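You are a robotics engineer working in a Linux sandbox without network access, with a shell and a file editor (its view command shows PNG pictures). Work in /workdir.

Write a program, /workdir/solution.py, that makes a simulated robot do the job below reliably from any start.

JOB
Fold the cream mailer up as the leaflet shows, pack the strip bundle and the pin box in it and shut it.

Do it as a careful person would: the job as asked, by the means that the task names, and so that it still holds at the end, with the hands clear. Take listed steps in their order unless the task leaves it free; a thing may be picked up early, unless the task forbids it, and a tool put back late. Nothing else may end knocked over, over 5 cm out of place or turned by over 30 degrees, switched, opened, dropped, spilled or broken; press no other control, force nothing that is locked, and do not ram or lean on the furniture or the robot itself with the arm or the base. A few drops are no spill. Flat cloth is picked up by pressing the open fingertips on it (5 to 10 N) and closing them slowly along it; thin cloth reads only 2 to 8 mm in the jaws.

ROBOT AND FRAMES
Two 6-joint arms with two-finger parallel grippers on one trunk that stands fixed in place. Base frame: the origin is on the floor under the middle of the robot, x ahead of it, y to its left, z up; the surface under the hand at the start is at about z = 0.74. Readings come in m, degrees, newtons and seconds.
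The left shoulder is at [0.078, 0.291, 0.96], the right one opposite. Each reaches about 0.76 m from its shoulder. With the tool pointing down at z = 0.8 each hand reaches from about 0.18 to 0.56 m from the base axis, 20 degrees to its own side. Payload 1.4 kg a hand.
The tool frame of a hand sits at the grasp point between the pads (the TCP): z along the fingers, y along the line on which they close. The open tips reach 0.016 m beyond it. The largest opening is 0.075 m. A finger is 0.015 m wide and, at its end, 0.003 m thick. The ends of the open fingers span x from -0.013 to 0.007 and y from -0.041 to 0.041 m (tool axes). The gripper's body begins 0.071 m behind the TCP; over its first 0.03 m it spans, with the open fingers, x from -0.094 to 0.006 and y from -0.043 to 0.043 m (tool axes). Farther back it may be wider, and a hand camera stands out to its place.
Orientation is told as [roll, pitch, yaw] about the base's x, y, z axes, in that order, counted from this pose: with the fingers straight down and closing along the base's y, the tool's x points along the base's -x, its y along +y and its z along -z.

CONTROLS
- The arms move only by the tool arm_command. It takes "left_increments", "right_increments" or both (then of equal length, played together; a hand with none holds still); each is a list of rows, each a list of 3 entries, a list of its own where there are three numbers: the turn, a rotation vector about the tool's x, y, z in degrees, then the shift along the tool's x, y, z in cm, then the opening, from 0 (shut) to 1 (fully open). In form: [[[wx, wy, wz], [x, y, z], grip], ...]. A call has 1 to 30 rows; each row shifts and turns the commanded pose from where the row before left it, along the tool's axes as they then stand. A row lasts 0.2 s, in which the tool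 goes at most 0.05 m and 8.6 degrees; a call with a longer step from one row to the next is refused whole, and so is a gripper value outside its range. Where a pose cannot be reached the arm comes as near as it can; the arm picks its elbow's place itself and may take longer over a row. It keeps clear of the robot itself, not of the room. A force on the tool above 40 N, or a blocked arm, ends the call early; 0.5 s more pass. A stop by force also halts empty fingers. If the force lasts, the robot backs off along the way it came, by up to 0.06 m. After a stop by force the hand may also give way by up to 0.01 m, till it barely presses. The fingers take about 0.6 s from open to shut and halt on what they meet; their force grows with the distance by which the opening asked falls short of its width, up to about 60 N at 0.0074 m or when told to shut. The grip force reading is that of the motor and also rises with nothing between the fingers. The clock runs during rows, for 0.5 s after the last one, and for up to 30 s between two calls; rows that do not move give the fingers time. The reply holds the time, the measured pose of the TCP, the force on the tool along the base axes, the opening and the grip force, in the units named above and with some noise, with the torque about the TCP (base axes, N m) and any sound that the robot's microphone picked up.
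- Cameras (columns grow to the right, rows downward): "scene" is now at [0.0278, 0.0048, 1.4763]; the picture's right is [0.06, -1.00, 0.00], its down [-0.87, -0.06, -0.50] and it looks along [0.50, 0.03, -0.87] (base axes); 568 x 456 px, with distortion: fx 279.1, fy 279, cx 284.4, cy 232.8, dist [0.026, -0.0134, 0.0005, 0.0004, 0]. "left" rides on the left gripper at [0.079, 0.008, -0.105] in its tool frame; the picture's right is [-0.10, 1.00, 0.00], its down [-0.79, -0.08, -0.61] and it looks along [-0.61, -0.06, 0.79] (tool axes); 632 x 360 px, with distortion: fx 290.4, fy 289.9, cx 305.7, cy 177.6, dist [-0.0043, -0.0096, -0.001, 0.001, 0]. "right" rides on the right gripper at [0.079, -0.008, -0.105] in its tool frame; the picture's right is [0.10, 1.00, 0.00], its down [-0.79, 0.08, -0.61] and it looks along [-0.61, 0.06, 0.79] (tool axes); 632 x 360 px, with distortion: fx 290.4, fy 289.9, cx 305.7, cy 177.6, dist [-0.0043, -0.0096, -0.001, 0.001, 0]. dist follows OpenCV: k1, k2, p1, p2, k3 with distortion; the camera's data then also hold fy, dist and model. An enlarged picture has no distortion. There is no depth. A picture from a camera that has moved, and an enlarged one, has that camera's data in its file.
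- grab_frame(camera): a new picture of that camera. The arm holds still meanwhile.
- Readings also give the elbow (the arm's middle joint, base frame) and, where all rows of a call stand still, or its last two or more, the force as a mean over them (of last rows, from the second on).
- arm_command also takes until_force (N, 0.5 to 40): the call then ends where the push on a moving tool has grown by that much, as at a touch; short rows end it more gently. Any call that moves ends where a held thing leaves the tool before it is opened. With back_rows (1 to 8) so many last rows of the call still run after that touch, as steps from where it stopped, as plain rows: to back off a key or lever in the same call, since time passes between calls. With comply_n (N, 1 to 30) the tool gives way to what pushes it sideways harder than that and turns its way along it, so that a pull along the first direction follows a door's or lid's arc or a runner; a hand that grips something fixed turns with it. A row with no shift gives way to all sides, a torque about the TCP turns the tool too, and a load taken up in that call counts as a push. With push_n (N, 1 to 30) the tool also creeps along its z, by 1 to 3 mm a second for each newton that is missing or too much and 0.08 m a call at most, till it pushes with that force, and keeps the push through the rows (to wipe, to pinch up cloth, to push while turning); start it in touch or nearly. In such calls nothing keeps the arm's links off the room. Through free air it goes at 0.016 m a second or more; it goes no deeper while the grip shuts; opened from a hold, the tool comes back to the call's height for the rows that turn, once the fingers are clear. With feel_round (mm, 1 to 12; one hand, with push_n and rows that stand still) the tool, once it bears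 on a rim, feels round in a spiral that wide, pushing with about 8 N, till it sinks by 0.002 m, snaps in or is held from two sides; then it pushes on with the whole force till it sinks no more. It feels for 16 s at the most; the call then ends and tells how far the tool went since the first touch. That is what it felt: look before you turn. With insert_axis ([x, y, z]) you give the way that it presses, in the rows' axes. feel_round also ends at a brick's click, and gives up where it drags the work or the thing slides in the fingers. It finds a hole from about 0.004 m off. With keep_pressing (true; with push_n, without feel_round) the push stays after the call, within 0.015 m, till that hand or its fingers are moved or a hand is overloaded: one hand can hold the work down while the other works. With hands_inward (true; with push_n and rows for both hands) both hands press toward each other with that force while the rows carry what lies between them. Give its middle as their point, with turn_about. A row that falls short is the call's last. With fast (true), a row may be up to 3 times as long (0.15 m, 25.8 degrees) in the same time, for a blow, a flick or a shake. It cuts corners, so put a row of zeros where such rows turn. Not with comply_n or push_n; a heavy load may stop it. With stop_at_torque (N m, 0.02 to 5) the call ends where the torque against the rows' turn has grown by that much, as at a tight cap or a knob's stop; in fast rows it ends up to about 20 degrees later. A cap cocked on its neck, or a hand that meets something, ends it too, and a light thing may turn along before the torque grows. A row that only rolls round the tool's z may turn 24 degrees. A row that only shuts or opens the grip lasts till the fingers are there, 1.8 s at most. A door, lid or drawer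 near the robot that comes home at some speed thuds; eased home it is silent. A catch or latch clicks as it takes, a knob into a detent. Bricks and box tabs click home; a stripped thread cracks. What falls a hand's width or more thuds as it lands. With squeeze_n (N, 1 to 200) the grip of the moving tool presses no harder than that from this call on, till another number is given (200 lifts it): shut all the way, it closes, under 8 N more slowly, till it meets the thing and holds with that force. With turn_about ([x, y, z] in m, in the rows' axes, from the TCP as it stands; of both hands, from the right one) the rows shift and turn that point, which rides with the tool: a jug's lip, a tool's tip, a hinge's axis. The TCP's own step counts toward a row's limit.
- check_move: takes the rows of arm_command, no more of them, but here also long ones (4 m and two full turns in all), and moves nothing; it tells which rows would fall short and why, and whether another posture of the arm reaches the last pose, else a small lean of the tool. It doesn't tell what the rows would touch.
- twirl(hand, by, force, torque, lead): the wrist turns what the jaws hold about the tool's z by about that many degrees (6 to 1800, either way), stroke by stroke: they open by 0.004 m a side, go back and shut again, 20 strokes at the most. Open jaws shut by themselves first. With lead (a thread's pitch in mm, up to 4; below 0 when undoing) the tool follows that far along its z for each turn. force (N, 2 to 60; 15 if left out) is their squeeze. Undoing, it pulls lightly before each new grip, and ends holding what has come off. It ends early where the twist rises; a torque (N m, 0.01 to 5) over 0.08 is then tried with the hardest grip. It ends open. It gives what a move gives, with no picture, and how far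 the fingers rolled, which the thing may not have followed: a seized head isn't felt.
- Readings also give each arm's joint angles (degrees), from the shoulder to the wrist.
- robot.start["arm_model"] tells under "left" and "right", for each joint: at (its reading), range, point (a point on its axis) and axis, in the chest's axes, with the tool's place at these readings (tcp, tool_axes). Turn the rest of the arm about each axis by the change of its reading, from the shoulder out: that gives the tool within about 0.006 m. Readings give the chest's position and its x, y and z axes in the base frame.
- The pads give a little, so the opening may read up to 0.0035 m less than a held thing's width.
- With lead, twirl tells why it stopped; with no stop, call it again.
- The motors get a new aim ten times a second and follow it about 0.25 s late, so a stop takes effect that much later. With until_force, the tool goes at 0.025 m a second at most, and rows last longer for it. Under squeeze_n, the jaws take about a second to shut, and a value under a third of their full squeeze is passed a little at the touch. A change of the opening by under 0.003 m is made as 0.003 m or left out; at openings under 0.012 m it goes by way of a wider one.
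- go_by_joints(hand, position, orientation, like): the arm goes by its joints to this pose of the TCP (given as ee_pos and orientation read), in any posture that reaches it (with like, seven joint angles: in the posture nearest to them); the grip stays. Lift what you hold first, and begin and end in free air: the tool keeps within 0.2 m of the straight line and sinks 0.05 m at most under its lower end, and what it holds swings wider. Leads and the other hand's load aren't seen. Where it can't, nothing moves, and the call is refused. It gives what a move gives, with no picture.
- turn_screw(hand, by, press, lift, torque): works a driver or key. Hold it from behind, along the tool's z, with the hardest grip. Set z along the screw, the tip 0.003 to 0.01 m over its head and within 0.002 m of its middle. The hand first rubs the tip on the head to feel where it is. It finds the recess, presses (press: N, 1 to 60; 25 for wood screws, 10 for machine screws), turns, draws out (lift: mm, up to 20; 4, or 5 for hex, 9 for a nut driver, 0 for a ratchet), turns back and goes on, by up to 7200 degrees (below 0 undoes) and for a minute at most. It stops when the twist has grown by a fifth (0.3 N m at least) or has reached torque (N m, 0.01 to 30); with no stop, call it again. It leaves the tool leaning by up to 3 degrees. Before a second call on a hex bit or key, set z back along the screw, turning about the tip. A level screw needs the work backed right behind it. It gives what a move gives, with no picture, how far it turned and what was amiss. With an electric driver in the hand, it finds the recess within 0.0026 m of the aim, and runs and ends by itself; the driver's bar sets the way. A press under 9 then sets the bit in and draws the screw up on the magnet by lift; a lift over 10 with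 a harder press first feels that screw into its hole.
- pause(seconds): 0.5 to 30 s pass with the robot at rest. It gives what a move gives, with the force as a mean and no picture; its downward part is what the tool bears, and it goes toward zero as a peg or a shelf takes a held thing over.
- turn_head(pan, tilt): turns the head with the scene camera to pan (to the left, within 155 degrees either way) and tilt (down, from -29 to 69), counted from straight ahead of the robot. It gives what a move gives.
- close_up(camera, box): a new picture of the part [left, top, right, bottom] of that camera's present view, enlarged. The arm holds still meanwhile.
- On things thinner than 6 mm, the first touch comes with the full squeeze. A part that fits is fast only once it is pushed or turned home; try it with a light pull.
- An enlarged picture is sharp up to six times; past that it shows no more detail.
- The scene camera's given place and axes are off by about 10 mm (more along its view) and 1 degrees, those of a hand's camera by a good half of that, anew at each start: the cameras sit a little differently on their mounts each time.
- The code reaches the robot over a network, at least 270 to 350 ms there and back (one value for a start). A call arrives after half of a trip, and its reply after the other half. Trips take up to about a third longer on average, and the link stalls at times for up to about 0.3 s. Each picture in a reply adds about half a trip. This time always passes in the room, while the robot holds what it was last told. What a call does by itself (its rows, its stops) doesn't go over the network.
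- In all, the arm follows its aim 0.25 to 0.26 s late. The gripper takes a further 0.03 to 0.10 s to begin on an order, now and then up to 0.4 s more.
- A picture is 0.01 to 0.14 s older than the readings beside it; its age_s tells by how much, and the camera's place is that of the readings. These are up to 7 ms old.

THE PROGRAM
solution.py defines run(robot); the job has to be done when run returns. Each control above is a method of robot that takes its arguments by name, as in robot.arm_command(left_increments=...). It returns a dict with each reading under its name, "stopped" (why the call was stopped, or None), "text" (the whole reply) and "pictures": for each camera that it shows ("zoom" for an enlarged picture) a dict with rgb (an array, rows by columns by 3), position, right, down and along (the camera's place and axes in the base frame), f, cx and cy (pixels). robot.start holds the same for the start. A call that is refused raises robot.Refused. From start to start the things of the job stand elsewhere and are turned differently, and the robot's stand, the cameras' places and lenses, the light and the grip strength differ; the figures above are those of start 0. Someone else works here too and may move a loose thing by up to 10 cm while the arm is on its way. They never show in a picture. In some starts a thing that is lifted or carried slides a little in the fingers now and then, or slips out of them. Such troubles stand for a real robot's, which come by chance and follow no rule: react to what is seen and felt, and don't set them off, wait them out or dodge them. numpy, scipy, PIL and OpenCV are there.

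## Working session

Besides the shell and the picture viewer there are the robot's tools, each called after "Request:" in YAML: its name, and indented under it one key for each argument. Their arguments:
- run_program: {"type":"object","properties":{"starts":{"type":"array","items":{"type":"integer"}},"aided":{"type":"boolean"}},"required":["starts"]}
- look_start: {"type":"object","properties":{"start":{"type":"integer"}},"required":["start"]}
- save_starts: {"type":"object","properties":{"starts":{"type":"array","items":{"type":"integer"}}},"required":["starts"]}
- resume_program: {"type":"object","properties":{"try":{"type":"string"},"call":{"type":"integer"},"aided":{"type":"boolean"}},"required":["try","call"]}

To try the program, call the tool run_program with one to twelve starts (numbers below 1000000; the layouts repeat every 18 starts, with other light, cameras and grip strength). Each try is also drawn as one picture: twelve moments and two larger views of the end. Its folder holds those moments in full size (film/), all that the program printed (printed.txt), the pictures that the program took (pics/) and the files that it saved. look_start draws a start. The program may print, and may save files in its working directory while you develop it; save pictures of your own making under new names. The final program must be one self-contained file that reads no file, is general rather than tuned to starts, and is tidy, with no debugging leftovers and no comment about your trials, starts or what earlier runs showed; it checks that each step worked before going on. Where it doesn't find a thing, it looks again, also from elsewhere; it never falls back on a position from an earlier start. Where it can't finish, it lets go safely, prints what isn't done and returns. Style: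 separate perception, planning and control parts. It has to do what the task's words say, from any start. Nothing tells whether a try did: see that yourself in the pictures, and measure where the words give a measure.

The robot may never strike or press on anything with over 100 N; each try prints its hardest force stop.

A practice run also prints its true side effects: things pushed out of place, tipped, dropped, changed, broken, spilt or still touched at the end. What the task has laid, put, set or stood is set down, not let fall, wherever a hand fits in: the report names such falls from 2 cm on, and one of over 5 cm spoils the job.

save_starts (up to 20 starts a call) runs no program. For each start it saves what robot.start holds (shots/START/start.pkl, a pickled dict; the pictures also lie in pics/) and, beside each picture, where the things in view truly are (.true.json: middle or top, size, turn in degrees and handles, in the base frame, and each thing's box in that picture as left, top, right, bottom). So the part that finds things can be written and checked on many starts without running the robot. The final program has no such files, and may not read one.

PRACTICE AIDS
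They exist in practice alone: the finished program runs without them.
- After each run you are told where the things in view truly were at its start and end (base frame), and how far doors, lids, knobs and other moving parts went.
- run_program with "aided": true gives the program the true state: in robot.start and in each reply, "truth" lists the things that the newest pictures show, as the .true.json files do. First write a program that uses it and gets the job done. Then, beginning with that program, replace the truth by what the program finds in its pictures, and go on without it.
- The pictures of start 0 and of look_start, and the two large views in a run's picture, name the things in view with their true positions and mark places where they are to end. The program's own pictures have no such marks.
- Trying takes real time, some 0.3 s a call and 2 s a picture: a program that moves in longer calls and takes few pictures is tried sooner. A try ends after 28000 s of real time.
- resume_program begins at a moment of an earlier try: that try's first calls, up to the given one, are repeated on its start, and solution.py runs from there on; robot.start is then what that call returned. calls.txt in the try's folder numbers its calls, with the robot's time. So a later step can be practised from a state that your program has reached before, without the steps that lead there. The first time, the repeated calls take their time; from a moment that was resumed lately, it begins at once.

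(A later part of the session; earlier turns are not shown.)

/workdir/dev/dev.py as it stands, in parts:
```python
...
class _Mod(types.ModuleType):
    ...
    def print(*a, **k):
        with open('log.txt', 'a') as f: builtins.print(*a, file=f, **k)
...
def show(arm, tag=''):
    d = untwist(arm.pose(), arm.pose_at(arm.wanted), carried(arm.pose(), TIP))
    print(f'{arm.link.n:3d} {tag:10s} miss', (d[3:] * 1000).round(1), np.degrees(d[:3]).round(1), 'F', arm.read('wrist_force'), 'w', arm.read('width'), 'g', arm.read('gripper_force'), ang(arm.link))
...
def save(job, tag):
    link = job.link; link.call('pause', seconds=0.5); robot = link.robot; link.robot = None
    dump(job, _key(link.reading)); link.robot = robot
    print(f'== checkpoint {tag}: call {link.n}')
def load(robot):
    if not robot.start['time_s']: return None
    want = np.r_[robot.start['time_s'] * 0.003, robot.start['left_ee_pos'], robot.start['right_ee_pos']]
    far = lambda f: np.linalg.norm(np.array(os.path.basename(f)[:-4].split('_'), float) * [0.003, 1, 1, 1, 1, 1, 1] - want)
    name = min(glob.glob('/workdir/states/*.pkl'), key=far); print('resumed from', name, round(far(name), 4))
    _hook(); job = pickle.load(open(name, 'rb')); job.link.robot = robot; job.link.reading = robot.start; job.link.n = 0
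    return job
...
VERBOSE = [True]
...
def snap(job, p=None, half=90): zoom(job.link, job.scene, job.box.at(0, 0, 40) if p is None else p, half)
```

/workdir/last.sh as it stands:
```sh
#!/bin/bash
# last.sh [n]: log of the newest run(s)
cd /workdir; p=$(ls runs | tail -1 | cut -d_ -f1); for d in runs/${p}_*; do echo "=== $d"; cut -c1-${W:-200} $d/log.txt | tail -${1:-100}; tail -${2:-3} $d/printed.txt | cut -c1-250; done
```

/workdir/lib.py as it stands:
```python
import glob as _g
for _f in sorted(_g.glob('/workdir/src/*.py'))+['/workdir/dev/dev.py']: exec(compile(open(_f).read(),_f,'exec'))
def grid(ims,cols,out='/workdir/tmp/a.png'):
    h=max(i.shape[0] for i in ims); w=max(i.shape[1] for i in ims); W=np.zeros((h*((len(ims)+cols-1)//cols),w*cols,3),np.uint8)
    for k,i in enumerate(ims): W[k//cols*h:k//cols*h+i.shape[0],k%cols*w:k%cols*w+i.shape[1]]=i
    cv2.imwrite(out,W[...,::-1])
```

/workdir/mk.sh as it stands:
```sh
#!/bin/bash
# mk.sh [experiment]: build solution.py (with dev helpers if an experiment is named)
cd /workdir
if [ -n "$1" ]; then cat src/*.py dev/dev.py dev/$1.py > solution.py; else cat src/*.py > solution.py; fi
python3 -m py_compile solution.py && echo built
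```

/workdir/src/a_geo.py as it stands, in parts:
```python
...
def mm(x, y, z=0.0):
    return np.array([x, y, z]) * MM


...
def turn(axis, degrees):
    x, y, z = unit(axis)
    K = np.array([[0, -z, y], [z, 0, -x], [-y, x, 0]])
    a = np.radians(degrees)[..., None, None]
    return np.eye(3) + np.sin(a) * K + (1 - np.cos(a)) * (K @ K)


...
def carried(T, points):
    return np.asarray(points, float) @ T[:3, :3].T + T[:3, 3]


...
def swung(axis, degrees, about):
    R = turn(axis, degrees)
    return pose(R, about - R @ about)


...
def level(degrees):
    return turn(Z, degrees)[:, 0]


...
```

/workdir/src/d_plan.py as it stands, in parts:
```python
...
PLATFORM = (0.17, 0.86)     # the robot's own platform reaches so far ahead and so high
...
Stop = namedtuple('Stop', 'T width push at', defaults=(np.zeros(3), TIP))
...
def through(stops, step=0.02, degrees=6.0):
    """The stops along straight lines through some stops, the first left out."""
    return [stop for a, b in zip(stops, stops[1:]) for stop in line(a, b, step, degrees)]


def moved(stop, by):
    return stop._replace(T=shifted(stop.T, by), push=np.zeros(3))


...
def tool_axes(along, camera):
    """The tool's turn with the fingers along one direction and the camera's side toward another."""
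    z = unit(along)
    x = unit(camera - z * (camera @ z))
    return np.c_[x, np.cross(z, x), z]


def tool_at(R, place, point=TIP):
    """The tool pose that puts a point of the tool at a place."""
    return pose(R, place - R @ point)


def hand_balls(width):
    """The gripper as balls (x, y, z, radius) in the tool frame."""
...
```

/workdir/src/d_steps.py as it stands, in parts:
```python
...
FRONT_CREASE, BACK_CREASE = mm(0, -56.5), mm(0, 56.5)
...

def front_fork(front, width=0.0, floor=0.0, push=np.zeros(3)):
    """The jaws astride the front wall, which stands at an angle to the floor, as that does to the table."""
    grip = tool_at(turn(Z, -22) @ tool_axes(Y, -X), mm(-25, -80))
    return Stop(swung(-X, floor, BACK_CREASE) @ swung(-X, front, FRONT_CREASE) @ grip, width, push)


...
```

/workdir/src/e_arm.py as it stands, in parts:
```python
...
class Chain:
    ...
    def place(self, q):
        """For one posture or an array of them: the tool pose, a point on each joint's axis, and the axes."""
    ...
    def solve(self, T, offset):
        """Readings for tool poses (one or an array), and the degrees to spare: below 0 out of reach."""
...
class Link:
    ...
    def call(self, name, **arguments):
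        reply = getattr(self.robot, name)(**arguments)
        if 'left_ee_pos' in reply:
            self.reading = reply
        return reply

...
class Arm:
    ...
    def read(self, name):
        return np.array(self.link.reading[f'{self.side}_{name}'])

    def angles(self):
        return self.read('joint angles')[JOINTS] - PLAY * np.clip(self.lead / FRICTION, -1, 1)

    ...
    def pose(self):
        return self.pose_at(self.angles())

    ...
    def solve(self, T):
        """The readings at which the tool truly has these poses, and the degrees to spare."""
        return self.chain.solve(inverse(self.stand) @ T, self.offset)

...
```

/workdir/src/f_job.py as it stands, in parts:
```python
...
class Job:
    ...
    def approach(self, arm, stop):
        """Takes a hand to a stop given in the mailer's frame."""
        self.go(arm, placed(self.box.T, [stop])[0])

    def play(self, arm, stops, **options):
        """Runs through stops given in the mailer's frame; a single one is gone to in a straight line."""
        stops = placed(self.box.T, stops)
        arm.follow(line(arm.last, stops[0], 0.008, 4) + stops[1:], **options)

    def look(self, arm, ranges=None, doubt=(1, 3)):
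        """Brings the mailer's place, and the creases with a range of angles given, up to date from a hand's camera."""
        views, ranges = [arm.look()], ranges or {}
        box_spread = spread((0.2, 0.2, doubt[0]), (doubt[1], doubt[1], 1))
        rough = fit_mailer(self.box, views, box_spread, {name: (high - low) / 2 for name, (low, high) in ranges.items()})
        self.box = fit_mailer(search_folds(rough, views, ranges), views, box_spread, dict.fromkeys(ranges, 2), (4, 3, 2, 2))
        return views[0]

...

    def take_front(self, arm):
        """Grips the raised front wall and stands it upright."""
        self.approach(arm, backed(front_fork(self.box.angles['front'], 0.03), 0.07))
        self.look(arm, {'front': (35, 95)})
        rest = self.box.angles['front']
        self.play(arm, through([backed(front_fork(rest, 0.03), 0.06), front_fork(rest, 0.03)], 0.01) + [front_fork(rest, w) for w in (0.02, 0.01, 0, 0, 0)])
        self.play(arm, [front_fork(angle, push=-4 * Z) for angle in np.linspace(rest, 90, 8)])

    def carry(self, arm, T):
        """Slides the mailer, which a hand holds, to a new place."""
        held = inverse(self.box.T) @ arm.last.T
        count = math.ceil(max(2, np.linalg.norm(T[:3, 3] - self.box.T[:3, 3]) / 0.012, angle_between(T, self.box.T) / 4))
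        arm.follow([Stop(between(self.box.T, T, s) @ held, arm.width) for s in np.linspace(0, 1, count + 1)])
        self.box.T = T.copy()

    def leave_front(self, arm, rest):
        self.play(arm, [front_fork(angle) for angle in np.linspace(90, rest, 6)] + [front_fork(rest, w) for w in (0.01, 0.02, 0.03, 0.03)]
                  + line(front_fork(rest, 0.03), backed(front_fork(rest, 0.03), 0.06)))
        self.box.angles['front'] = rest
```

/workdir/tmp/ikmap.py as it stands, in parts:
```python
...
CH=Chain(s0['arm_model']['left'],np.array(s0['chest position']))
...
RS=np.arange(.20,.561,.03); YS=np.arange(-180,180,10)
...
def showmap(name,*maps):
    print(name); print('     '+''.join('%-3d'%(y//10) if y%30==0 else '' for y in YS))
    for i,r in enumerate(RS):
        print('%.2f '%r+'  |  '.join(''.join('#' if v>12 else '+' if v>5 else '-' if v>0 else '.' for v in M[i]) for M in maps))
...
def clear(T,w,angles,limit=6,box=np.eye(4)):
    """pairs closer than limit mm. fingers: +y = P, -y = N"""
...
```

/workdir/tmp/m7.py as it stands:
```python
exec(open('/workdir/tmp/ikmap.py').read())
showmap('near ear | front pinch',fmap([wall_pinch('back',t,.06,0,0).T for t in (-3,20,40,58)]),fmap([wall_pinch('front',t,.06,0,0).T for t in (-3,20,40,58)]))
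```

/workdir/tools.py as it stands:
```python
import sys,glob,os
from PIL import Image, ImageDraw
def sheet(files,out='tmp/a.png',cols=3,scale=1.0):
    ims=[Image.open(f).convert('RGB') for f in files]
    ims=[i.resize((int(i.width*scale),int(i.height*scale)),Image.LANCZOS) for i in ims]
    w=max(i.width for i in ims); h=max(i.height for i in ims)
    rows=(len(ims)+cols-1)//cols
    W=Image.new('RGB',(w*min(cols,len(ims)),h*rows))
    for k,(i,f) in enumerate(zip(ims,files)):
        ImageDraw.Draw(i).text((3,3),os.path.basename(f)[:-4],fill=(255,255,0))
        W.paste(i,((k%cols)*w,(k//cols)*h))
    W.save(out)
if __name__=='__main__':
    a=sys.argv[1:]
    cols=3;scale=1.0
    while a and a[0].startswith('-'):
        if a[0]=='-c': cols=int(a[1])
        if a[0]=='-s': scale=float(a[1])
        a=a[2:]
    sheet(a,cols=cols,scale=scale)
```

```bash
cd /workdir
cat >> tmp/ikmap.py <<'E'
def pmap(Ts,w=0.0,head=-15):
    """IK spare, limited by the platform"""
    Ts=np.array(Ts); B=np.array([[pose(turn(Z,y+head),np.array([.06,.3,.7415])+r*level(head)) for y in YS] for r in RS])
    T=B[:,:,None]@Ts; q,s=CH.solve(T,0); b=hand_balls(w)
    c=b[:,:3]@np.swapaxes(T[...,:3,:3],-1,-2)+T[...,None,:3,3]
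    gap=(np.maximum(c[...,0]-PLATFORM[0],c[...,2]-PLATFORM[1])-b[:,3]).min(-1)
    return np.minimum(s,gap*1000-3).min(-1)
E
cat > tmp/m8.py <<'E'
exec(open('/workdir/tmp/ikmap.py').read())
def lid_fork(beta,side,lean,cam):
    up=turn(Z,-side*lean)@Y
    tip=mm(side*105,183) if lean>50 else mm(side*70,200)
    return swung(X,beta,BACK_CREASE)@tool_at(tool_axes(-up,cam*np.cross(up,Z)*side),tip)
for side in (-1,1):
  for lean in (45,60,75,90):
    print(side,lean,[clear(lid_fork(b,side,lean,c),.03 if b<30 else .002,{'back':b,'front':50},8).replace('P1','').replace('N1','')[:90] for c in (1,-1) for b in (24,)])
    showmap('',*[pmap([lid_fork(b,side,lean,c) for b in (24,50,80,110,140)]) for c in (1,-1)])
E
python3 tmp/m8.py | grep -v '^[0-9. |]*$'
```

```text
-1 45 ['', '']
     -18-15-12-9 -6 -3 0  3  6  9  12 15 
0.38 ...................-................  |  ....................................
0.41 ..................###...............  |  ....................................
0.44 ..................####..............  |  ....................................
0.47 ..................####..............  |  ....................................
0.50 ..................###+..............  |  ....................................
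0.53 ..................###...............  |  ....................................
0.56 ..................###...............  |  ....................................
-1 60 ['', 'N3:table=-2 N4:table=-2 rack:table=-9']
     -18-15-12-9 -6 -3 0  3  6  9  12 15 
0.44 .................-++................  |  ....................................
0.47 .................+##................  |  ....................................
0.50 ................-+##................  |  ....................................
0.53 .................###................  |  ....................................
0.56 .................###-...............  |  ....................................
-1 75 ['', 'N2:table=7 N3:table=-13 N4:table=-13 rack:table=-20 motor:table=8']
     -18-15-12-9 -6 -3 0  3  6  9  12 15 
0.56 ..................-.................  |  ....................................
-1 90 ['rack:table=6 cam:table=0', 'N2:table=1 N3:table=-22 N4:table=-22 rack:table=-30 motor:table=-5']
     -18-15-12-9 -6 -3 0  3  6  9  12 15 
1 45 ['', '']
     -18-15-12-9 -6 -3 0  3  6  9  12 15 
0.44 #...................................  |  ....................................
0.47 #..................................-  |  ....................................
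0.50 #..................................#  |  ....................................
0.53 #.................................##  |  ....................................
0.56 #.................................##  |  ....................................
1 60 ['', 'P3:table=-2 P4:table=-2 rack:table=-9']
     -18-15-12-9 -6 -3 0  3  6  9  12 15 
0.44 .-..................................  |  ....................................
0.47 .+..................................  |  ....................................
0.50 #+-.................................  |  ....................................
0.53 ##.................................+  |  ....................................
0.56 ##................................-#  |  ....................................
1 75 ['', 'P2:table=7 P3:table=-13 P4:table=-13 rack:table=-20 motor:table=8']
     -18-15-12-9 -6 -3 0  3  6  9  12 15 
0.56 -...................................  |  ....................................
1 90 ['rack:table=6 cam:table=0', 'P2:table=1 P3:table=-22 P4:table=-22 rack:table=-30 motor:table=-5']
     -18-15-12-9 -6 -3 0  3  6  9  12 15 
```

```bash
cd /workdir && cat >> tmp/ikmap.py <<'E'
def mini(name,maps,lo=-60,hi=60,r0=.29,r1=.47):
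    k=(YS>=lo)&(YS<=hi); print(name,f'(yaw_rel {lo}..{hi})')
    for i,r in enumerate(RS):
        if r0-.001<=r<=r1+.001: print('%.2f '%r+' | '.join(''.join('#' if v>12 else '+' if v>5 else '-' if v>0 else '.' for v in M[i][k]) for M in maps))
E
cat > tmp/m8.py <<'E'
exec(open('/workdir/tmp/ikmap.py').read())
def lid_fork(beta,side,lean,cam):
    up=turn(Z,-side*lean)@Y
    tip=mm(side*70,200)
    return swung(X,beta,BACK_CREASE)@tool_at(tool_axes(-up,cam*np.cross(up,Z)*side),tip)
for lean in (25,35,45):
    mini(f'lean {lean}: beta 24,50,80,110,140',[pmap([lid_fork(b,-1,lean,1)]) for b in (24,50,80,110,140)],-40,70)
E
python3 tmp/m8.py
```

```text
lean 25: beta 24,50,80,110,140 (yaw_rel -40..70)
0.29 ............ | ..+#####-... | ############ | ###########+ | ....----....
0.32 ............ | ..-######+-. | ############ | ###########+ | --------....
0.35 .....+...... | ..-######+-- | ############ | ###########+ | ------+-....
0.38 .....++..... | ...######+-- | ############ | ##########+- | ++--+##.....
0.41 .....##..... | ...######+-- | ############ | ##########+. | ######+.....
0.44 .....###.... | ...+######++ | ############ | ##########-. | ######+.....
0.47 .....####-.. | ...+######## | ############ | #########+.. | ######-.....
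lean 35: beta 24,50,80,110,140 (yaw_rel -40..70)
0.29 ............ | .-##++++-... | ###########+ | ###########+ | ............
0.32 ....-....... | ..###++++-.. | ############ | ###########+ | ............
0.35 ....-+...... | ..###++++..- | ############ | ###########+ | .......+....
0.38 ....-#...... | ..+###+++..- | ############ | ###########- | -+...+#+....
0.41 ....+##..... | ..+####++-.- | ############ | ##########+. | +######-....
0.44 ....+###.... | ..+######+-+ | ############ | ##########+. | #######.....
0.47 ....+####... | ...######+++ | ############ | ##########-. | #######.....
lean 45: beta 24,50,80,110,140 (yaw_rel -40..70)
0.29 ............ | .+##........ | ######++###. | #+++#######+ | ............
0.32 ....#....... | .+##-....... | ###########- | ##+########+ | ........-...
0.35 ....#....... | .+###....... | ###########+ | ###########- | .......+-...
0.38 ....##...... | .-####...... | ############ | ###########- | ..-..-##....
0.41 ....###..... | .-#####-.... | ############ | ###########. | --######....
0.44 ....####.... | ..######+.-+ | ############ | ##########+. | ++######....
0.47 ....####.... | ..######+-+# | ############ | ##########+. | ########....
```

```bash
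cd /workdir && cat > tmp/m8.py <<'E'
exec(open('/workdir/tmp/ikmap.py').read())
def lid_fork(beta,side,lean,cam,tip=(70,195)):
    up=turn(Z,-side*lean)@Y
    return swung(X,beta,BACK_CREASE)@tool_at(tool_axes(-up,cam*np.cross(up,Z)*side),mm(side*tip[0],tip[1]))
for lean,tip in ((20,(75,205)),(30,(70,198)),(40,(70,195)),(40,(100,170))):
    mini(f'lean {lean} {tip}: beta 40,45,125,130,135,140',[pmap([lid_fork(b,-1,lean,1,tip)]) for b in (40,45,125,130,135,140)],-40,40,.32,.41)
B=pose(turn(Z,-25),np.array([.06,.3,.7415])+.36*level(-15))
print(CH.limits.T)
for b in (30,40,50,90,120,130,140):
    T=B@lid_fork(b,-1,30,1); q,s=CH.solve(T,0); bb=hand_balls(0); c=carried(T,bb[:,:3]); print(b,q.round(0),s.round(0),c[49].round(3),CH.place(q)[1][3].round(2))
E
python3 tmp/m8.py
```

```text
lean 20 (75, 205): beta 40,45,125,130,135,140 (yaw_rel -40..40)
0.32 ....++++. | ...-####- | ########+ | +######+- | ++#####+. | .-+++++..
0.35 ....+#+++ | ...-####+ | ########+ | #######+. | +######-. | +++++++..
0.38 ....+#+++ | ....##### | ########- | #######+. | #######.. | +++++#+..
0.41 ....+##++ | ....##### | #######+. | #######-. | ######+.. | ######-..
lean 30 (70, 198): beta 40,45,125,130,135,140 (yaw_rel -40..40)
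0.32 ...+#.... | ..-##+++. | ++####### | -+######+ | .+++++++- | .........
0.35 ...+##... | ...##+++- | ######### | +#######+ | -++++++#. | ......-+.
0.38 ...+##-.. | ...###+++ | ########+ | ########- | +#+++##+. | -+..-##-.
0.41 ...-###-. | ...####++ | ########+ | ########. | #######+. | +######..
lean 40 (70, 195): beta 40,45,125,130,135,140 (yaw_rel -40..40)
0.32 ..-##.... | ..+#+.... | --+++++++ | ........- | ........+ | ........-
0.35 ..-##-... | ..+##.... | ++++++++# | --.....+# | .......++ | .......#.
0.38 ..-###... | ..+###... | +##+++### | ++#+-+### | -++--+##- | .--..+##.
0.41 ...####.. | ..+####.. | ######### | +#######+ | ++######- | -+######.
lean 40 (100, 170): beta 40,45,125,130,135,140 (yaw_rel -40..40)
0.32 ..+#..... | .-##..... | ......... | ......... | ......... | .........
0.35 ..+#+.... | ..##+.... | -........ | ......... | ......... | ........-
0.38 ..+##.... | ..###.... | +++.....# | ---....-# | .......-+ | .......+-
0.41 ..+###... | ..####... | #+##++### | +++#++### | --++-+##+ | .-++-+##.
[[-148.  -88.    2.  -88.    2. -118.]
 [ 173.  118.  175.   88.  178.  118.]]
30 [-35.  72.  52.  98.  36. -64.] -10.0 [0.32 0.51 0.85] [0.48 0.59 0.96]
40 [-32.  54.  74.  80.  39. -57.] 8.0 [0.31 0.49 0.88] [0.45 0.55 1.01]
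50 [-29.  39.  90.  65.  43. -49.] 23.0 [0.3  0.47 0.9 ] [0.42 0.5  1.06]
90 [ -2.  -6. 132.  26.  77. -24.] 43.0 [0.24 0.35 0.95] [0.29 0.31 1.13]
120 [ 35.  -7. 144.  13. 121.  -7.] 31.0 [0.2  0.25 0.92] [0.22 0.19 1.08]
130 [ 45.   3. 144.  11. 134.  -0.] 31.0 [0.18 0.22 0.9 ] [0.21 0.14 1.05]
140 [ 53.  15. 140.  12. 145.   8.] 33.0 [0.17 0.2  0.88] [0.21 0.1  1.02]
```

```bash
cd /workdir && python3 - <<'E'
s=open('src/d_steps.py').read()
s=s[:s.index('def front_fork')]+'''def front_fork(front, width=0.0, push=np.zeros(3)):
    """The jaws astride the front wall, which stands at an angle."""
    grip = tool_at(turn(Z, -22) @ tool_axes(Y, -X), mm(-25, -80))
    return Stop(swung(-X, front, FRONT_CREASE) @ grip, width, push)


def lid_fork(back, width=0.0, push=np.zeros(3), steeper=0.0, out=0.0):
    """The jaws astride the lid's left corner, with lid and back wall in line; or drawn out along the lid by some way."""
    R = turn(Z, 22) @ tool_axes(-Y, -X)
    grip = tool_at(turn(X, steeper) @ R, mm(-68, 205) - R[:, 2] * out)
    return Stop(swung(X, back, BACK_CREASE) @ grip, width, push)
'''
open('src/d_steps.py','w').write(s)
s=open('src/f_job.py').read()
s=s.replace("    def take_front(self, arm):",'''    def fold_back(self):
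        """Grips the raised lid and swings the back wall well past upright, so that it stays upright."""
        arm, rest = self.left, self.box.angles['back']
        start = max(rest, 42)
        astride = lambda out: moved(lid_fork(rest, 0.055, steeper=start - rest, out=out), Z * 0.006)
        self.approach(arm, astride(0.1))
        self.look(arm, {'back': (rest - 8, rest + 8)})
        rest = self.box.angles['back']
        self.play(arm, through([astride(0.1), astride(0)], 0.012))
        self.play(arm, through([astride(0), lid_fork(start)], 0.008) + [lid_fork(start)] * 3)
        for a, b in ((start, 70), (70, 100), (100, 120), (120, 142)):
            self.play(arm, [lid_fork(back, push=-Z * np.interp(back, (80, 120), (2.5, 4))) for back in np.linspace(a, b, 8)])
        self.play(arm, [lid_fork(back, push=-Z) for back in np.linspace(142, 85, 14)] + [lid_fork(85, w) for w in (0.01, 0.025, 0.04, 0.04)])
        self.play(arm, through([lid_fork(85, 0.04), lid_fork(85, 0.04, out=0.1)]))
        self.box.angles['back'] = 85

    def take_front(self, arm):''')
open('src/f_job.py','w').write(s)
E
cat > dev/e13.py <<'E'
def run(robot):
    job=load(robot); arm=job.left; link=job.link
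    def spot(r,head,rel): return pose(turn(Z,head+rel),arm.base+level(head)*r+Z*job.box.T[2,3])
    job.carry(arm,spot(.36,-15,5)); job.leave_front(arm,50)
    save(job,'left')
    job.fold_back(); snap(job)
    save(job,'back')
E
./mk.sh e13; grep -n pause runs/031_start12/calls.txt | cut -c1-80
```

```text
built
14:14 31.0 s pause
36:36 84.2 s pause
41:41 94.7 s pause
76:76 181.2 s pause
97:97 213.1 s pause
```

Request:
resume_program:
  try: "031_start12"
  call: 76
  aided: true

```text
start 12: the program crashed; ended at 189 s after 3 calls; force stops 0; side effects: none; picture: runs/032_start12/film.png
truly, at the start (base frame, m): cream mailer middle [0.396, 0.21, 0.741], turned 9.0 degrees; strip bundle middle [0.318, -0.092, 0.756], turned 101.0 degrees; cream mailer inside top [0.396, 0.214, 0.743], turned 9.0 degrees; pin box middle [0.406, -0.074, 0.756], turned 94.0 degrees; cream mailer left back ear middle [0.27, 0.276, 0.741], turned to 0.0 degrees (shut 90.0, open 0.0); cream mailer left outer wall middle [0.275, 0.191, 0.741], turned to -0.0 degrees (shut 90.0, open 0.0); cream mailer back wall middle [0.383, 0.295, 0.741], turned to -0.0 degrees (shut 90.0, open 0.0); cream mailer left wall top middle [0.242, 0.186, 0.741], turned to 0.0 degrees (shut 90.0, open 0.0); cream mailer left lid wing middle [0.267, 0.363, 0.741], turned to 0.0 degrees (shut 90.0, open 0.0); cream mailer left inner wall middle [0.21, 0.181, 0.741], turned to 0.0 degrees (shut 90.0, open 0.0); cream mailer lid middle [0.37, 0.378, 0.741], turned to -0.0 degrees (shut 90.0, open 0.0); cream mailer left front ear middle [0.296, 0.108, 0.741], turned to -0.0 degrees (shut 90.0, open 0.0); cream mailer front wall middle [0.41, 0.125, 0.741], turned to 0.0 degrees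 (shut 90.0, open 0.0); cream mailer right back ear middle [0.496, 0.311, 0.741], turned to 0.0 degrees (shut 90.0, open 0.0); cream mailer tuck flap middle [0.357, 0.458, 0.741], turned to -0.0 degrees (shut 90.0, open 0.0); cream mailer right lid wing middle [0.472, 0.395, 0.741], turned to 0.0 degrees (shut 90.0, open 0.0)
truly, at the end (base frame, m): cream mailer middle [0.41, 0.206, 0.742], turned -10.0 degrees; strip bundle middle [0.318, -0.092, 0.756], turned 101.0 degrees; cream mailer inside top [0.411, 0.21, 0.743], turned -10.0 degrees; pin box middle [0.406, -0.074, 0.756], turned 94.0 degrees; cream mailer front wall middle [0.397, 0.132, 0.764], turned to 50.3 degrees (shut 90.0, open 0.0); cream mailer left front ear middle [0.284, 0.153, 0.763], turned to 0.0 degrees (shut 90.0, open 0.0); cream mailer left outer wall middle [0.289, 0.227, 0.742], turned to 0.4 degrees (shut 90.0, open 0.0); cream mailer left wall top middle [0.256, 0.233, 0.742], turned to 0.4 degrees (shut 90.0, open 0.0); cream mailer right front ear middle [0.51, 0.113, 0.763], turned to -0.0 degrees (shut 90.0, open 0.0); cream mailer left inner wall middle [0.225, 0.239, 0.742], turned to -0.0 degrees (shut 90.0, open 0.0); black order tray middle [0.362, -0.085, 0.745], turned 98.0 degrees; cream mailer back wall middle [0.424, 0.288, 0.755], turned to 27.8 degrees (shut 90.0, open 0.0); cream mailer right outer wall middle [0.531, 0.185, 0.742], turned to 0.2 degrees (shut 90.0, open 0.0); cream mailer right wall top middle [0.563, 0.179, 0.742], turned to -0.1 degrees (shut 90.0, open 0.0); cream mailer right back ear middle [0.537, 0.266, 0.755], turned to 0.3 degrees (shut 90.0, open 0.0); cream mailer right inner wall middle [0.595, 0.174, 0.742], turned to -0.1 degrees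 (shut 90.0, open 0.0)
truly, parts that move: cream mailer left back ear turns from 90 (shut) to 0 (open) degrees: 0 at the start, 0 to 12.2 on the way, 0.7 at the end; cream mailer left outer wall turns from 90 (shut) to 0 (open) degrees: -0 at the start, -0 to 0.9 on the way, 0.4 at the end; cream mailer back wall turns from 90 (shut) to 0 (open) degrees: -0 at the start, -0 to 66.8 on the way, 27.8 at the end; cream mailer left wall top turns from 90 (shut) to 0 (open) degrees: 0 at the start, 0 to 0.4 on the way, 0.4 at the end; cream mailer left lid wing turns from 90 (shut) to 0 (open) degrees: 0 at the start, -0.5 to 0.1 on the way, -0.5 at the end; cream mailer left inner wall turns from 90 (shut) to 0 (open) degrees: 0 at the start, 0 to 0 on the way, -0 at the end; cream mailer lid turns from 90 (shut) to 0 (open) degrees: -0 at the start, -0.7 to -0 on the way, -0.5 at the end; cream mailer left front ear turns from 90 (shut) to 0 (open) degrees: -0 at the start, -0 to -0 on the way, 0 at the end
Traceback (most recent call last):
  File "solution.py", line 1050, in run
    job.fold_back(); snap(job)
    ~~~~~~~~~~~~~^^
  File "solution.py", line 931, in fold_back
    self.approach(arm, astride(0.1))
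    ~~~~~~~~~~~~~^^^^^^^^^^^^^^^^^^^
  File "solution.py", line 852, in approach
    self.go(arm, placed(self.box.T, [stop])[0])
    ~~~~~~~^^^^^^^^^^^^^^^^^^^^^^^^^^^^^^^^^^^^
  File "solution.py", line 844, in go
    raise Trouble(f'the {arm.side} arm does not reach')
<run_path>.Trouble: the left arm does not reach
```

```bash
cd /workdir && W=200 ./last.sh 60; grep -n pause runs/032_start12/calls.txt | cut -c1-80 | tail -2
```

```text
=== runs/032_start12
resumed from /workdir/states/181.2_0.4237_0.1467_0.7867_0.2928_-0.4097_0.9530.pkl 0.0001
  2 l958       miss [-0.4  0.  -1.1] [ 0.5  0.1 -0.1] F [-0.4  1.8 -1.7] w 0.0301 g 0.0 front=50 back=28 | [0.41, 0.206, 0.742] -10.0 t0
== checkpoint left: call 3
  File "solution.py", line 844, in go
    raise Trouble(f'the {arm.side} arm does not reach')
<run_path>.Trouble: the left arm does not reach
76:76 181.2 s pause
79:79 188.7 s pause
```

```bash
cd /workdir && python3 - <<'E'
s=open('src/d_steps.py').read()
s=s.replace("mm(-68, 205) - R[:, 2] * out)","mm(-68, 205) + level(145) * out)").replace("or drawn out along the lid by some way","or drawn out past its edge by some way")
open('src/d_steps.py','w').write(s)
E
cat > tmp/m8.py <<'E'
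exec(open('/workdir/tmp/ikmap.py').read())
for rest in (20,28):
  for start in (42,48,54):
    S=[moved(lid_fork(rest,.06,steeper=start-rest,out=o),Z*.009) for o in (0,.03,.055)]
    print(rest,start,[clear(s.T,.06,{'back':rest},10) for s in S])
    mini('',[pmap([s.T]) for s in S],-40,40,.32,.38)
E
python3 tmp/m8.py | grep -v yaw_rel
```

```text
20 42 ['P1:tuck=4 P2:tuck=-4 P3:tuck=0', 'P1:tuck=5 P2:tuck=5', '']
0.32 ....#-... | ....+.... | ....+....
0.35 ....##... | ....++... | ....+....
0.38 ....###.. | ....+#... | ....-#...
20 48 ['P1:tuck=1 P2:tuck=-6 P3:tuck=3', 'P1:tuck=3 P2:tuck=4', '']
0.32 ...+#-... | ...-#.... | ...-#....
0.35 ...+##... | ...-#+... | ....#....
0.38 ...-###.. | ....##... | ....##...
20 54 ['P1:tuck=-2 P2:tuck=-6 P3:tuck=7', 'P1:tuck=3 P2:tuck=5', '']
0.32 ..-##.... | ...##.... | ...+#....
0.35 ...###... | ...##+... | ...+#....
0.38 ...####.. | ...+##... | ...+##...
28 42 ['P2:tuck=6 P3:tuck=6', 'P2:tuck=10', '']
0.32 ....#-... | ....+--.. | ....-++..
0.35 ....##... | ....++--. | ....-++..
0.38 ....###.. | ....+#--- | ....-#++.
28 48 ['P1:tuck=5 P2:tuck=-1 P3:tuck=1', 'P1:tuck=6 P2:tuck=6', '']
0.32 ...+#---. | ...-#++.. | ....+#+..
0.35 ...+##--- | ...-#+++. | ....+##..
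0.38 ...-###-- | ....##++- | ....####.
28 54 ['P1:tuck=2 P2:tuck=-7 P3:tuck=3', 'P1:tuck=4 P2:tuck=4', '']
0.32 ..-##+++. | ...+###.. | ...+##+..
0.35 ...###+++ | ...+####. | ...+###+.
0.38 ...####++ | ...+####+ | ...+####+
```

```bash
cd /workdir && python3 - <<'E'
import json,glob,collections
c=collections.defaultdict(list)
for f in glob.glob('shots/*/pics/*.true.json'):
    for x in json.load(open(f))['things']:
        if 'mailer' not in x['name']: c[x['name']].append((f.split('/')[1],x))
for k,v in c.items(): print(k,len(v),v[0])
E
python3 tools.py -c 3 -s 1 shots/15/pics/*scene.png shots/8/pics/*scene.png shots/11/pics/*scene.png
```

```text
strip bundle 54 ('3', {'name': 'strip bundle', 'centre': [0.38, -0.204, 0.756], 'size': [0.115, 0.038, 0.017], 'yaw': 105.0, 'tilt': 0, 'foot_top_z': [0.748, 0.765], 'box': [293, 219, 337, 250]})
pin box 54 ('3', {'name': 'pin box', 'centre': [0.467, -0.181, 0.756], 'size': [0.075, 0.045, 0.017], 'yaw': 98.0, 'tilt': 0, 'foot_top_z': [0.748, 0.765], 'box': [284, 199, 313, 221]})
black order tray 21 ('3', {'name': 'black order tray', 'centre': [0.424, -0.195, 0.745], 'size': [0.17, 0.2, 0.011], 'yaw': 102.0, 'tilt': 0, 'foot_top_z': [0.74, 0.751], 'box': [265, 189, 351, 265]})
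```

View /workdir/tmp/a.png

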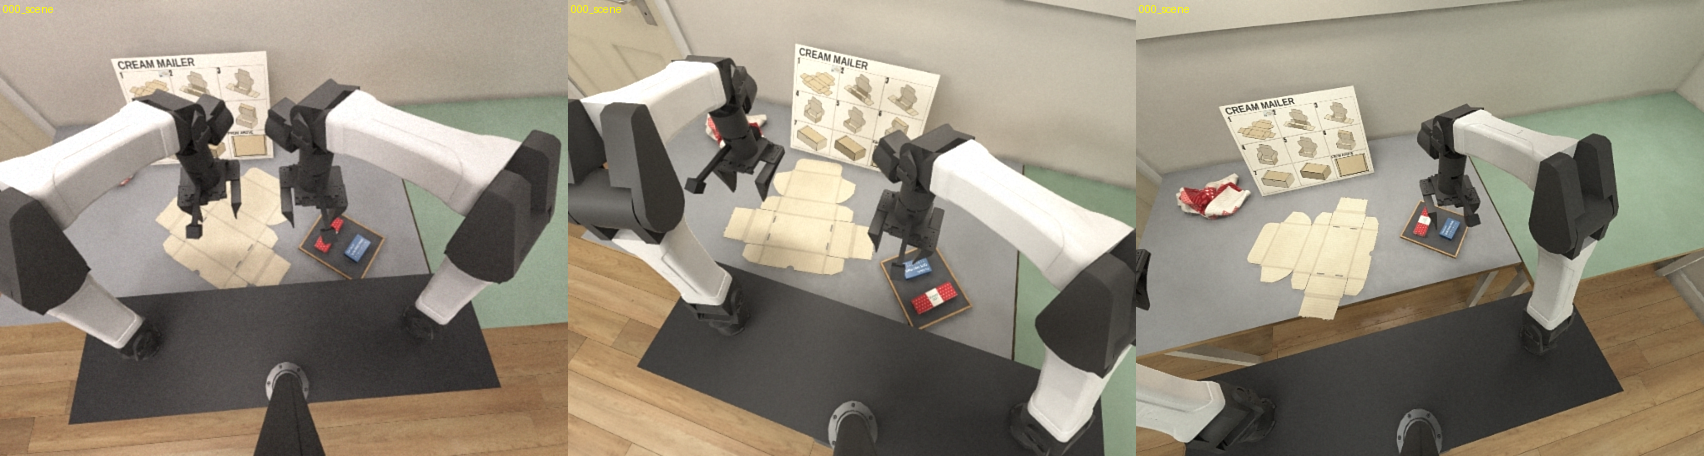

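```bash
cd /workdir && python3 - <<'E'
s=open('src/f_job.py').read()
s=s.replace("start = max(rest, 42)","start = max(rest, 48)").replace("out=out), Z * 0.006)","out=out), -Z * 0.0004 * (start - rest))").replace("astride(0.1)","astride(0.055)").replace("out=0.1)","out=0.06)")
open('src/f_job.py','w').write(s)
E
cat > dev/e13.py <<'E'
def run(robot):
    job=load(robot); arm=job.left; link=job.link
    job.fold_back(); snap(job)
    save(job,'back')
E
./mk.sh e13; sed -i 's/Z\*.009/-Z*.0004*(start-rest)/; s/\.06,/.055,/g; s/(42,48,54)/(48,)/' tmp/m8.py; python3 tmp/m8.py
```

```text
built
20 48 ['P2:tuck=1 P3:tuck=1 P4:tuck=7 N1:lid=8 N1:wing-=10', 'P2:tuck=9 N1:wing-=8', '']
 (yaw_rel -40..40)
0.32 ...##-... | ...+#.... | ...-#....
0.35 ...+##... | ...+#+... | ...-#....
0.38 ...+###.. | ...-##... | ....##...
28 48 ['P2:tuck=9 P3:tuck=8 P4:tuck=9', '', '']
 (yaw_rel -40..40)
0.32 ...+#.... | ...+#.... | ...-+....
0.35 ...+##... | ...-#+... | ...-#....
0.38 ...+###.. | ...-##... | ....##...
```

Request:
resume_program:
  try: "032_start12"
  call: 79
  aided: true

```text
start 12: the program ran to its end; ended at 218 s after 12 calls; force stops 0; side effects: none; picture: runs/033_start12/film.png
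truly, at the start (base frame, m): cream mailer middle [0.396, 0.21, 0.741], turned 9.0 degrees; strip bundle middle [0.318, -0.092, 0.756], turned 101.0 degrees; cream mailer inside top [0.396, 0.214, 0.743], turned 9.0 degrees; pin box middle [0.406, -0.074, 0.756], turned 94.0 degrees; cream mailer left back ear middle [0.27, 0.276, 0.741], turned to 0.0 degrees (shut 90.0, open 0.0); cream mailer left outer wall middle [0.275, 0.191, 0.741], turned to -0.0 degrees (shut 90.0, open 0.0); cream mailer back wall middle [0.383, 0.295, 0.741], turned to -0.0 degrees (shut 90.0, open 0.0); cream mailer left wall top middle [0.242, 0.186, 0.741], turned to 0.0 degrees (shut 90.0, open 0.0); cream mailer left lid wing middle [0.267, 0.363, 0.741], turned to 0.0 degrees (shut 90.0, open 0.0); cream mailer left inner wall middle [0.21, 0.181, 0.741], turned to 0.0 degrees (shut 90.0, open 0.0); cream mailer lid middle [0.37, 0.378, 0.741], turned to -0.0 degrees (shut 90.0, open 0.0); cream mailer left front ear middle [0.296, 0.108, 0.741], turned to -0.0 degrees (shut 90.0, open 0.0); cream mailer front wall middle [0.41, 0.125, 0.741], turned to 0.0 degrees (shut 90.0, open 0.0); cream mailer right back ear middle [0.496, 0.311, 0.741], turned to 0.0 degrees (shut 90.0, open 0.0); cream mailer tuck flap middle [0.357, 0.458, 0.741], turned to -0.0 degrees (shut 90.0, open 0.0); cream mailer right lid wing middle [0.472, 0.395, 0.741], turned to 0.0 degrees (shut 90.0, open 0.0)
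truly, at the end (base frame, m): cream mailer middle [0.398, 0.2, 0.741], turned -7.0 degrees; strip bundle middle [0.318, -0.092, 0.756], turned 101.0 degrees; cream mailer inside top [0.399, 0.204, 0.743], turned -7.0 degrees; pin box middle [0.406, -0.074, 0.756], turned 94.0 degrees; cream mailer left lid wing middle [0.307, 0.313, 0.847], turned to -0.5 degrees (shut 90.0, open 0.0); cream mailer tuck flap middle [0.414, 0.33, 0.921], turned to 1.2 degrees (shut 90.0, open 0.0); cream mailer lid middle [0.41, 0.3, 0.846], turned to 1.2 degrees (shut 90.0, open 0.0); cream mailer left back ear middle [0.292, 0.281, 0.767], turned to -0.1 degrees (shut 90.0, open 0.0); cream mailer back wall middle [0.406, 0.267, 0.769], turned to 66.4 degrees (shut 90.0, open 0.0); cream mailer left outer wall middle [0.276, 0.214, 0.742], turned to 0.1 degrees (shut 90.0, open 0.0); cream mailer left wall top middle [0.243, 0.218, 0.742], turned to 0.4 degrees (shut 90.0, open 0.0); cream mailer left inner wall middle [0.211, 0.222, 0.742], turned to -0.0 degrees (shut 90.0, open 0.0); cream mailer right lid wing middle [0.513, 0.288, 0.847], turned to 0.3 degrees (shut 90.0, open 0.0); cream mailer left front ear middle [0.275, 0.139, 0.763], turned to 0.0 degrees (shut 90.0, open 0.0); cream mailer front wall middle [0.389, 0.124, 0.764], turned to 49.0 degrees (shut 90.0, open 0.0); cream mailer right back ear middle [0.52, 0.254, 0.767], turned to -1.3 degrees (shut 90.0, open 0.0)
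truly, parts that move: cream mailer left back ear turns from 90 (shut) to 0 (open) degrees: 0 at the start, -1 to 0.7 on the way, -0.1 at the end; cream mailer left outer wall turns from 90 (shut) to 0 (open) degrees: -0 at the start, -0 to 0.5 on the way, 0.1 at the end; cream mailer back wall turns from 90 (shut) to 0 (open) degrees: -0 at the start, -0 to 135.8 on the way, 66.4 at the end; cream mailer left wall top turns from 90 (shut) to 0 (open) degrees: 0 at the start, 0 to 0.4 on the way, 0.4 at the end; cream mailer left lid wing turns from 90 (shut) to 0 (open) degrees: 0 at the start, -0.5 to 0 on the way, -0.5 at the end; cream mailer left inner wall turns from 90 (shut) to 0 (open) degrees: 0 at the start, 0 to 0 on the way, -0 at the end; cream mailer lid turns from 90 (shut) to 0 (open) degrees: -0 at the start, -0.5 to 11.9 on the way, 1.2 at the end; cream mailer left front ear turns from 90 (shut) to 0 (open) degrees: -0 at the start, -0 to -0 on the way, 0 at the end
```

```bash
cd /workdir && W=200 ./last.sh 60; grep -n pause runs/033_start12/calls.txt | cut -c1-80 | tail -1
```

```text
=== runs/033_start12
resumed from /workdir/states/188.7_0.3240_0.0828_0.8091_0.2928_-0.4097_0.9530.pkl 0.0001
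    look l [(106, 128)] [ 0.16 -0.42 -0.79 -0.95] back=28(28)
  3 l934       miss [-3.4 -4.4 -1.9] [-0.5  0.8 -0. ] F [-0.8  0.6  0.4] w 0.0549 g 0.0 front=50 back=28 | [0.41, 0.206, 0.742] -10.0 t0
  4 l935       miss [-0.7 -2.4 -0. ] [-0.3  0.4  0.2] F [ 2.   3.9 -1.4] w 0.0021 g 51.2 front=50 back=40 lid=4 tuck=1 | [0.409, 0.204, 0.745] -10.0 t4
  5 l937       miss [ 0.1 -0.2 -2. ] [ 0.1 -0.1  0.3] F [4.4 3.3 1. ] w 0.0021 g 51.4 front=50 back=57 lid=8 tuck=1 | [0.407, 0.198, 0.746] -10.0 t4
  6 l937       miss [-0.9 -2.9 -4.2] [-0.7  0.1  0.8] F [-2.9  3.3  0.9] w 0.0021 g 51.2 front=50 back=86 lid=12 tuck=1 | [0.404, 0.188, 0.743] -9.0 t1
  7 l937       miss [-0.4 -4.3 -1.9] [-0.5 -0.1 -0.1] F [-4.2  4.2  5.1] w 0.0021 g 50.8 front=49 back=110 lid=10 tuck=1 | [0.406, 0.187, 0.742] -11.0 t0
  8 l937       miss [ 0.  -3.   0.3] [ 0.1 -0.2 -0.7] F [-1.7  5.5  5.3] w 0.0021 g 50.2 front=49 back=136 lid=8 tuck=1 ear_b-=-1 | [0.408, 0.194, 0.741] -11.0 t0
  9 l938       miss [-1.2 -0.1 -2.1] [ 0.2  0.6 -0.1] F [-1.  -1.5  0.7] w 0.0395 g 0.1 front=49 back=77 lid=2 tuck=1 ear_b+=-1 | [0.402, 0.201, 0.741] -10.0 t0
 10 l939       miss [ 0.  -1.1  0.5] [ 0.  -0.3 -0.4] F [ 3.7 -1.1  0.8] w 0.0395 g 0.1 front=49 back=67 lid=1 tuck=1 ear_b+=-1 | [0.398, 0.2, 0.741] -7.0 t0
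== checkpoint back: call 12
91:91 218.1 s pause
```

```bash
cd /workdir && cat > tmp/m8.py <<'E'
exec(open('/workdir/tmp/ikmap.py').read())
mini('140,148,156,164',[pmap([lid_fork(b).T]) for b in (140,148,156,164)],-30,40,.32,.41)
for b in (148,156,164): print(clear(lid_fork(b).T,.002,{'back':b,'front':50},15).replace('P1','').replace('N1',''))
E
python3 tmp/m8.py; grep -h "front=1[34][0-9]" runs/*/log.txt | cut -c1-170 | head -12
```

```text
140,148,156,164 (yaw_rel -30..40)
0.32 ++++++-. | ........ | ........ | ........
0.35 ++++++.. | ........ | ........ | ........
0.38 ++++#+.. | ...-#... | ...-.... | ........
0.41 #####-.. | ####+... | .+##.... | .-+-....
:lid=-0 :tuck=0 :wing-=2 P2:lid=3 P2:tuck=0 P2:wing-=8 P3:tuck=1 P4:tuck=8 :lid=-0 :tuck=0 :wing-=2 N2:lid=3 N2:tuck=0 N2:wing-=8 N3:tuck=1 N4:tuck=8 rack:tuck=14
:lid=-0 :tuck=0 :wing-=2 P2:lid=3 P2:tuck=0 P2:wing-=8 P3:tuck=1 P4:tuck=8 :front=13 :lid=-0 :tuck=0 :ear_f-=14 :wing-=2 N2:front=14 N2:lid=3 N2:tuck=0 N2:wing-=8 N3:tuck=1 N4:tuck=8 rack:tuck=14
:front=-2 :lid=-0 :tuck=0 :ear_f-=11 :wing-=2 P2:front=10 P2:lid=3 P2:tuck=0 P2:ear_f-=11 P2:wing-=8 P3:tuck=1 P4:tuck=8 :front=-2 :lid=-0 :tuck=0 :ear_f-=11 :wing-=2 N2:front=10 N2:lid=3 N2:tuck=0 N2:ear_f-=11 N2:wing-=8 N3:tuck=1 N4:tuck=8 rack:tuck=14
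131 turn 60    miss [ 2.4 -0.4 -0.1] [ 2.5  0.3 -0.2] F [-2.9 -3.4 27.7] w 0.0164 g 17.9 front=130 | [0.396, 0.212, 0.741] 8.0 t0
143 turn 63    miss [ 2.8 -0.7  0. ] [ 2.7  0.4 -0.3] F [-3.4 -1.1 31.5] w 0.0178 g 19.3 front=131 | [0.397, 0.212, 0.741] 8.0 t0
144 turn 66    miss [ 2.9 -0.5  1.4] [ 2.3  0.5 -0.2] F [-1.8 -4.1 29.4] w 0.0199 g 19.1 front=132 | [0.397, 0.212, 0.741] 8.0 t0
162 close      miss [ 0.1  2.7 -5.7] [ 0.8 -0.2  0.1] F [-0.5 -1.6 24.7] w 0.0276 g 2.6 front=138 ear_f+=-5 ear_f-=-5 | [0.397, 0.213, 0.741] 9.0 t0
163 close      miss [ 0.7  0.1 -4.4] [ 0.1 -0.4  0. ] F [ 1.5 -3.1 22.3] w 0.0245 g 5.7 front=140 ear_f+=-11 ear_f-=-11 | [0.397, 0.213, 0.741] 9.0 t0
158 turn 131   miss [-1.5  3.5 -2.9] [1.  0.3 0.4] F [0.4 0.3 6.8] w 0.0021 g 51.1 front=130 | [0.395, 0.217, 0.741] 9.0 t0
159 turn 131   miss [-1.9  3.5 -3.4] [1.1 0.4 0.4] F [0.7 0.7 7.8] w 0.0021 g 50.6 front=130 | [0.395, 0.217, 0.741] 9.0 t0
160 turn 131   miss [-1.9  3.5 -3.3] [1.2 0.4 0.4] F [0.9 0.6 8.1] w 0.0021 g 50.8 front=130 | [0.395, 0.217, 0.741] 9.0 t0
161 held       miss [-2.3  3.5 -3.5] [1.2 0.4 0.4] F [1.2 1.3 8. ] w 0.0021 g 51.0 front=130 | [0.395, 0.217, 0.741] 9.0 t0
170 turn 131   miss [-0.9  3.7 -2.5] [1.2 0.5 0.4] F [-0.3  0.2  8.3] w 0.0021 g 50.8 front=130 | [0.393, 0.222, 0.741] 9.0 t0
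171 turn 131   miss [-1.5  4.2 -2.8] [1.1 0.6 0.5] F [ 0.  -0.1  8.5] w 0.0021 g 51.4 front=130 | [0.393, 0.222, 0.741] 9.0 t0
172 turn 131   miss [-1.5  3.5 -2.6] [1.1 0.4 0.3] F [0.8 0.8 8.1] w 0.0021 g 51.2 front=130 | [0.393, 0.222, 0.741] 9.0 t0
```

```bash
cd /workdir && cat > dev/e13.py <<'E'
def run(robot):
    job=load(robot); arm=job.left; link=job.link
    job.box.angles['back']=67
    link.call('pause',seconds=10); show(arm,'wait')
    for hold,pumps,top in ((1,1,142),(10,1,142),(1,3,142),(30,1,147)):
        rest=job.box.angles['back']
        job.approach(arm,lid_fork(rest,.055,out=.06)); job.look(arm,{'back':(rest-10,rest+10)},(2,6)); rest=job.box.angles['back']
        VERBOSE[0]=False
        job.play(arm,through([lid_fork(rest,.055,out=.06),lid_fork(rest,.055)],.012)+[lid_fork(rest,w) for w in (.04,.02,0,0,0)])
        for k in range(pumps):
            job.play(arm,[lid_fork(b,push=-Z*np.interp(b,(80,120),(2.5,4))) for b in np.linspace(rest if k==0 else 100,top,16)])
            link.call('pause',seconds=hold); show(arm,'held')
            job.play(arm,[lid_fork(b,push=-Z) for b in np.linspace(top,100,10)])
        job.play(arm,[lid_fork(b,push=-Z) for b in np.linspace(100,78,6)]+[lid_fork(78,w) for w in (.01,.03,.055,.055)]+through([lid_fork(78,.055),lid_fork(78,.055,out=.06)],.012))
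        show(arm,'free'); link.call('pause',seconds=10); show(arm,'wait'); job.box.angles['back']=72
    save(job,'back')
E
./mk.sh e13
```

```text
built
```

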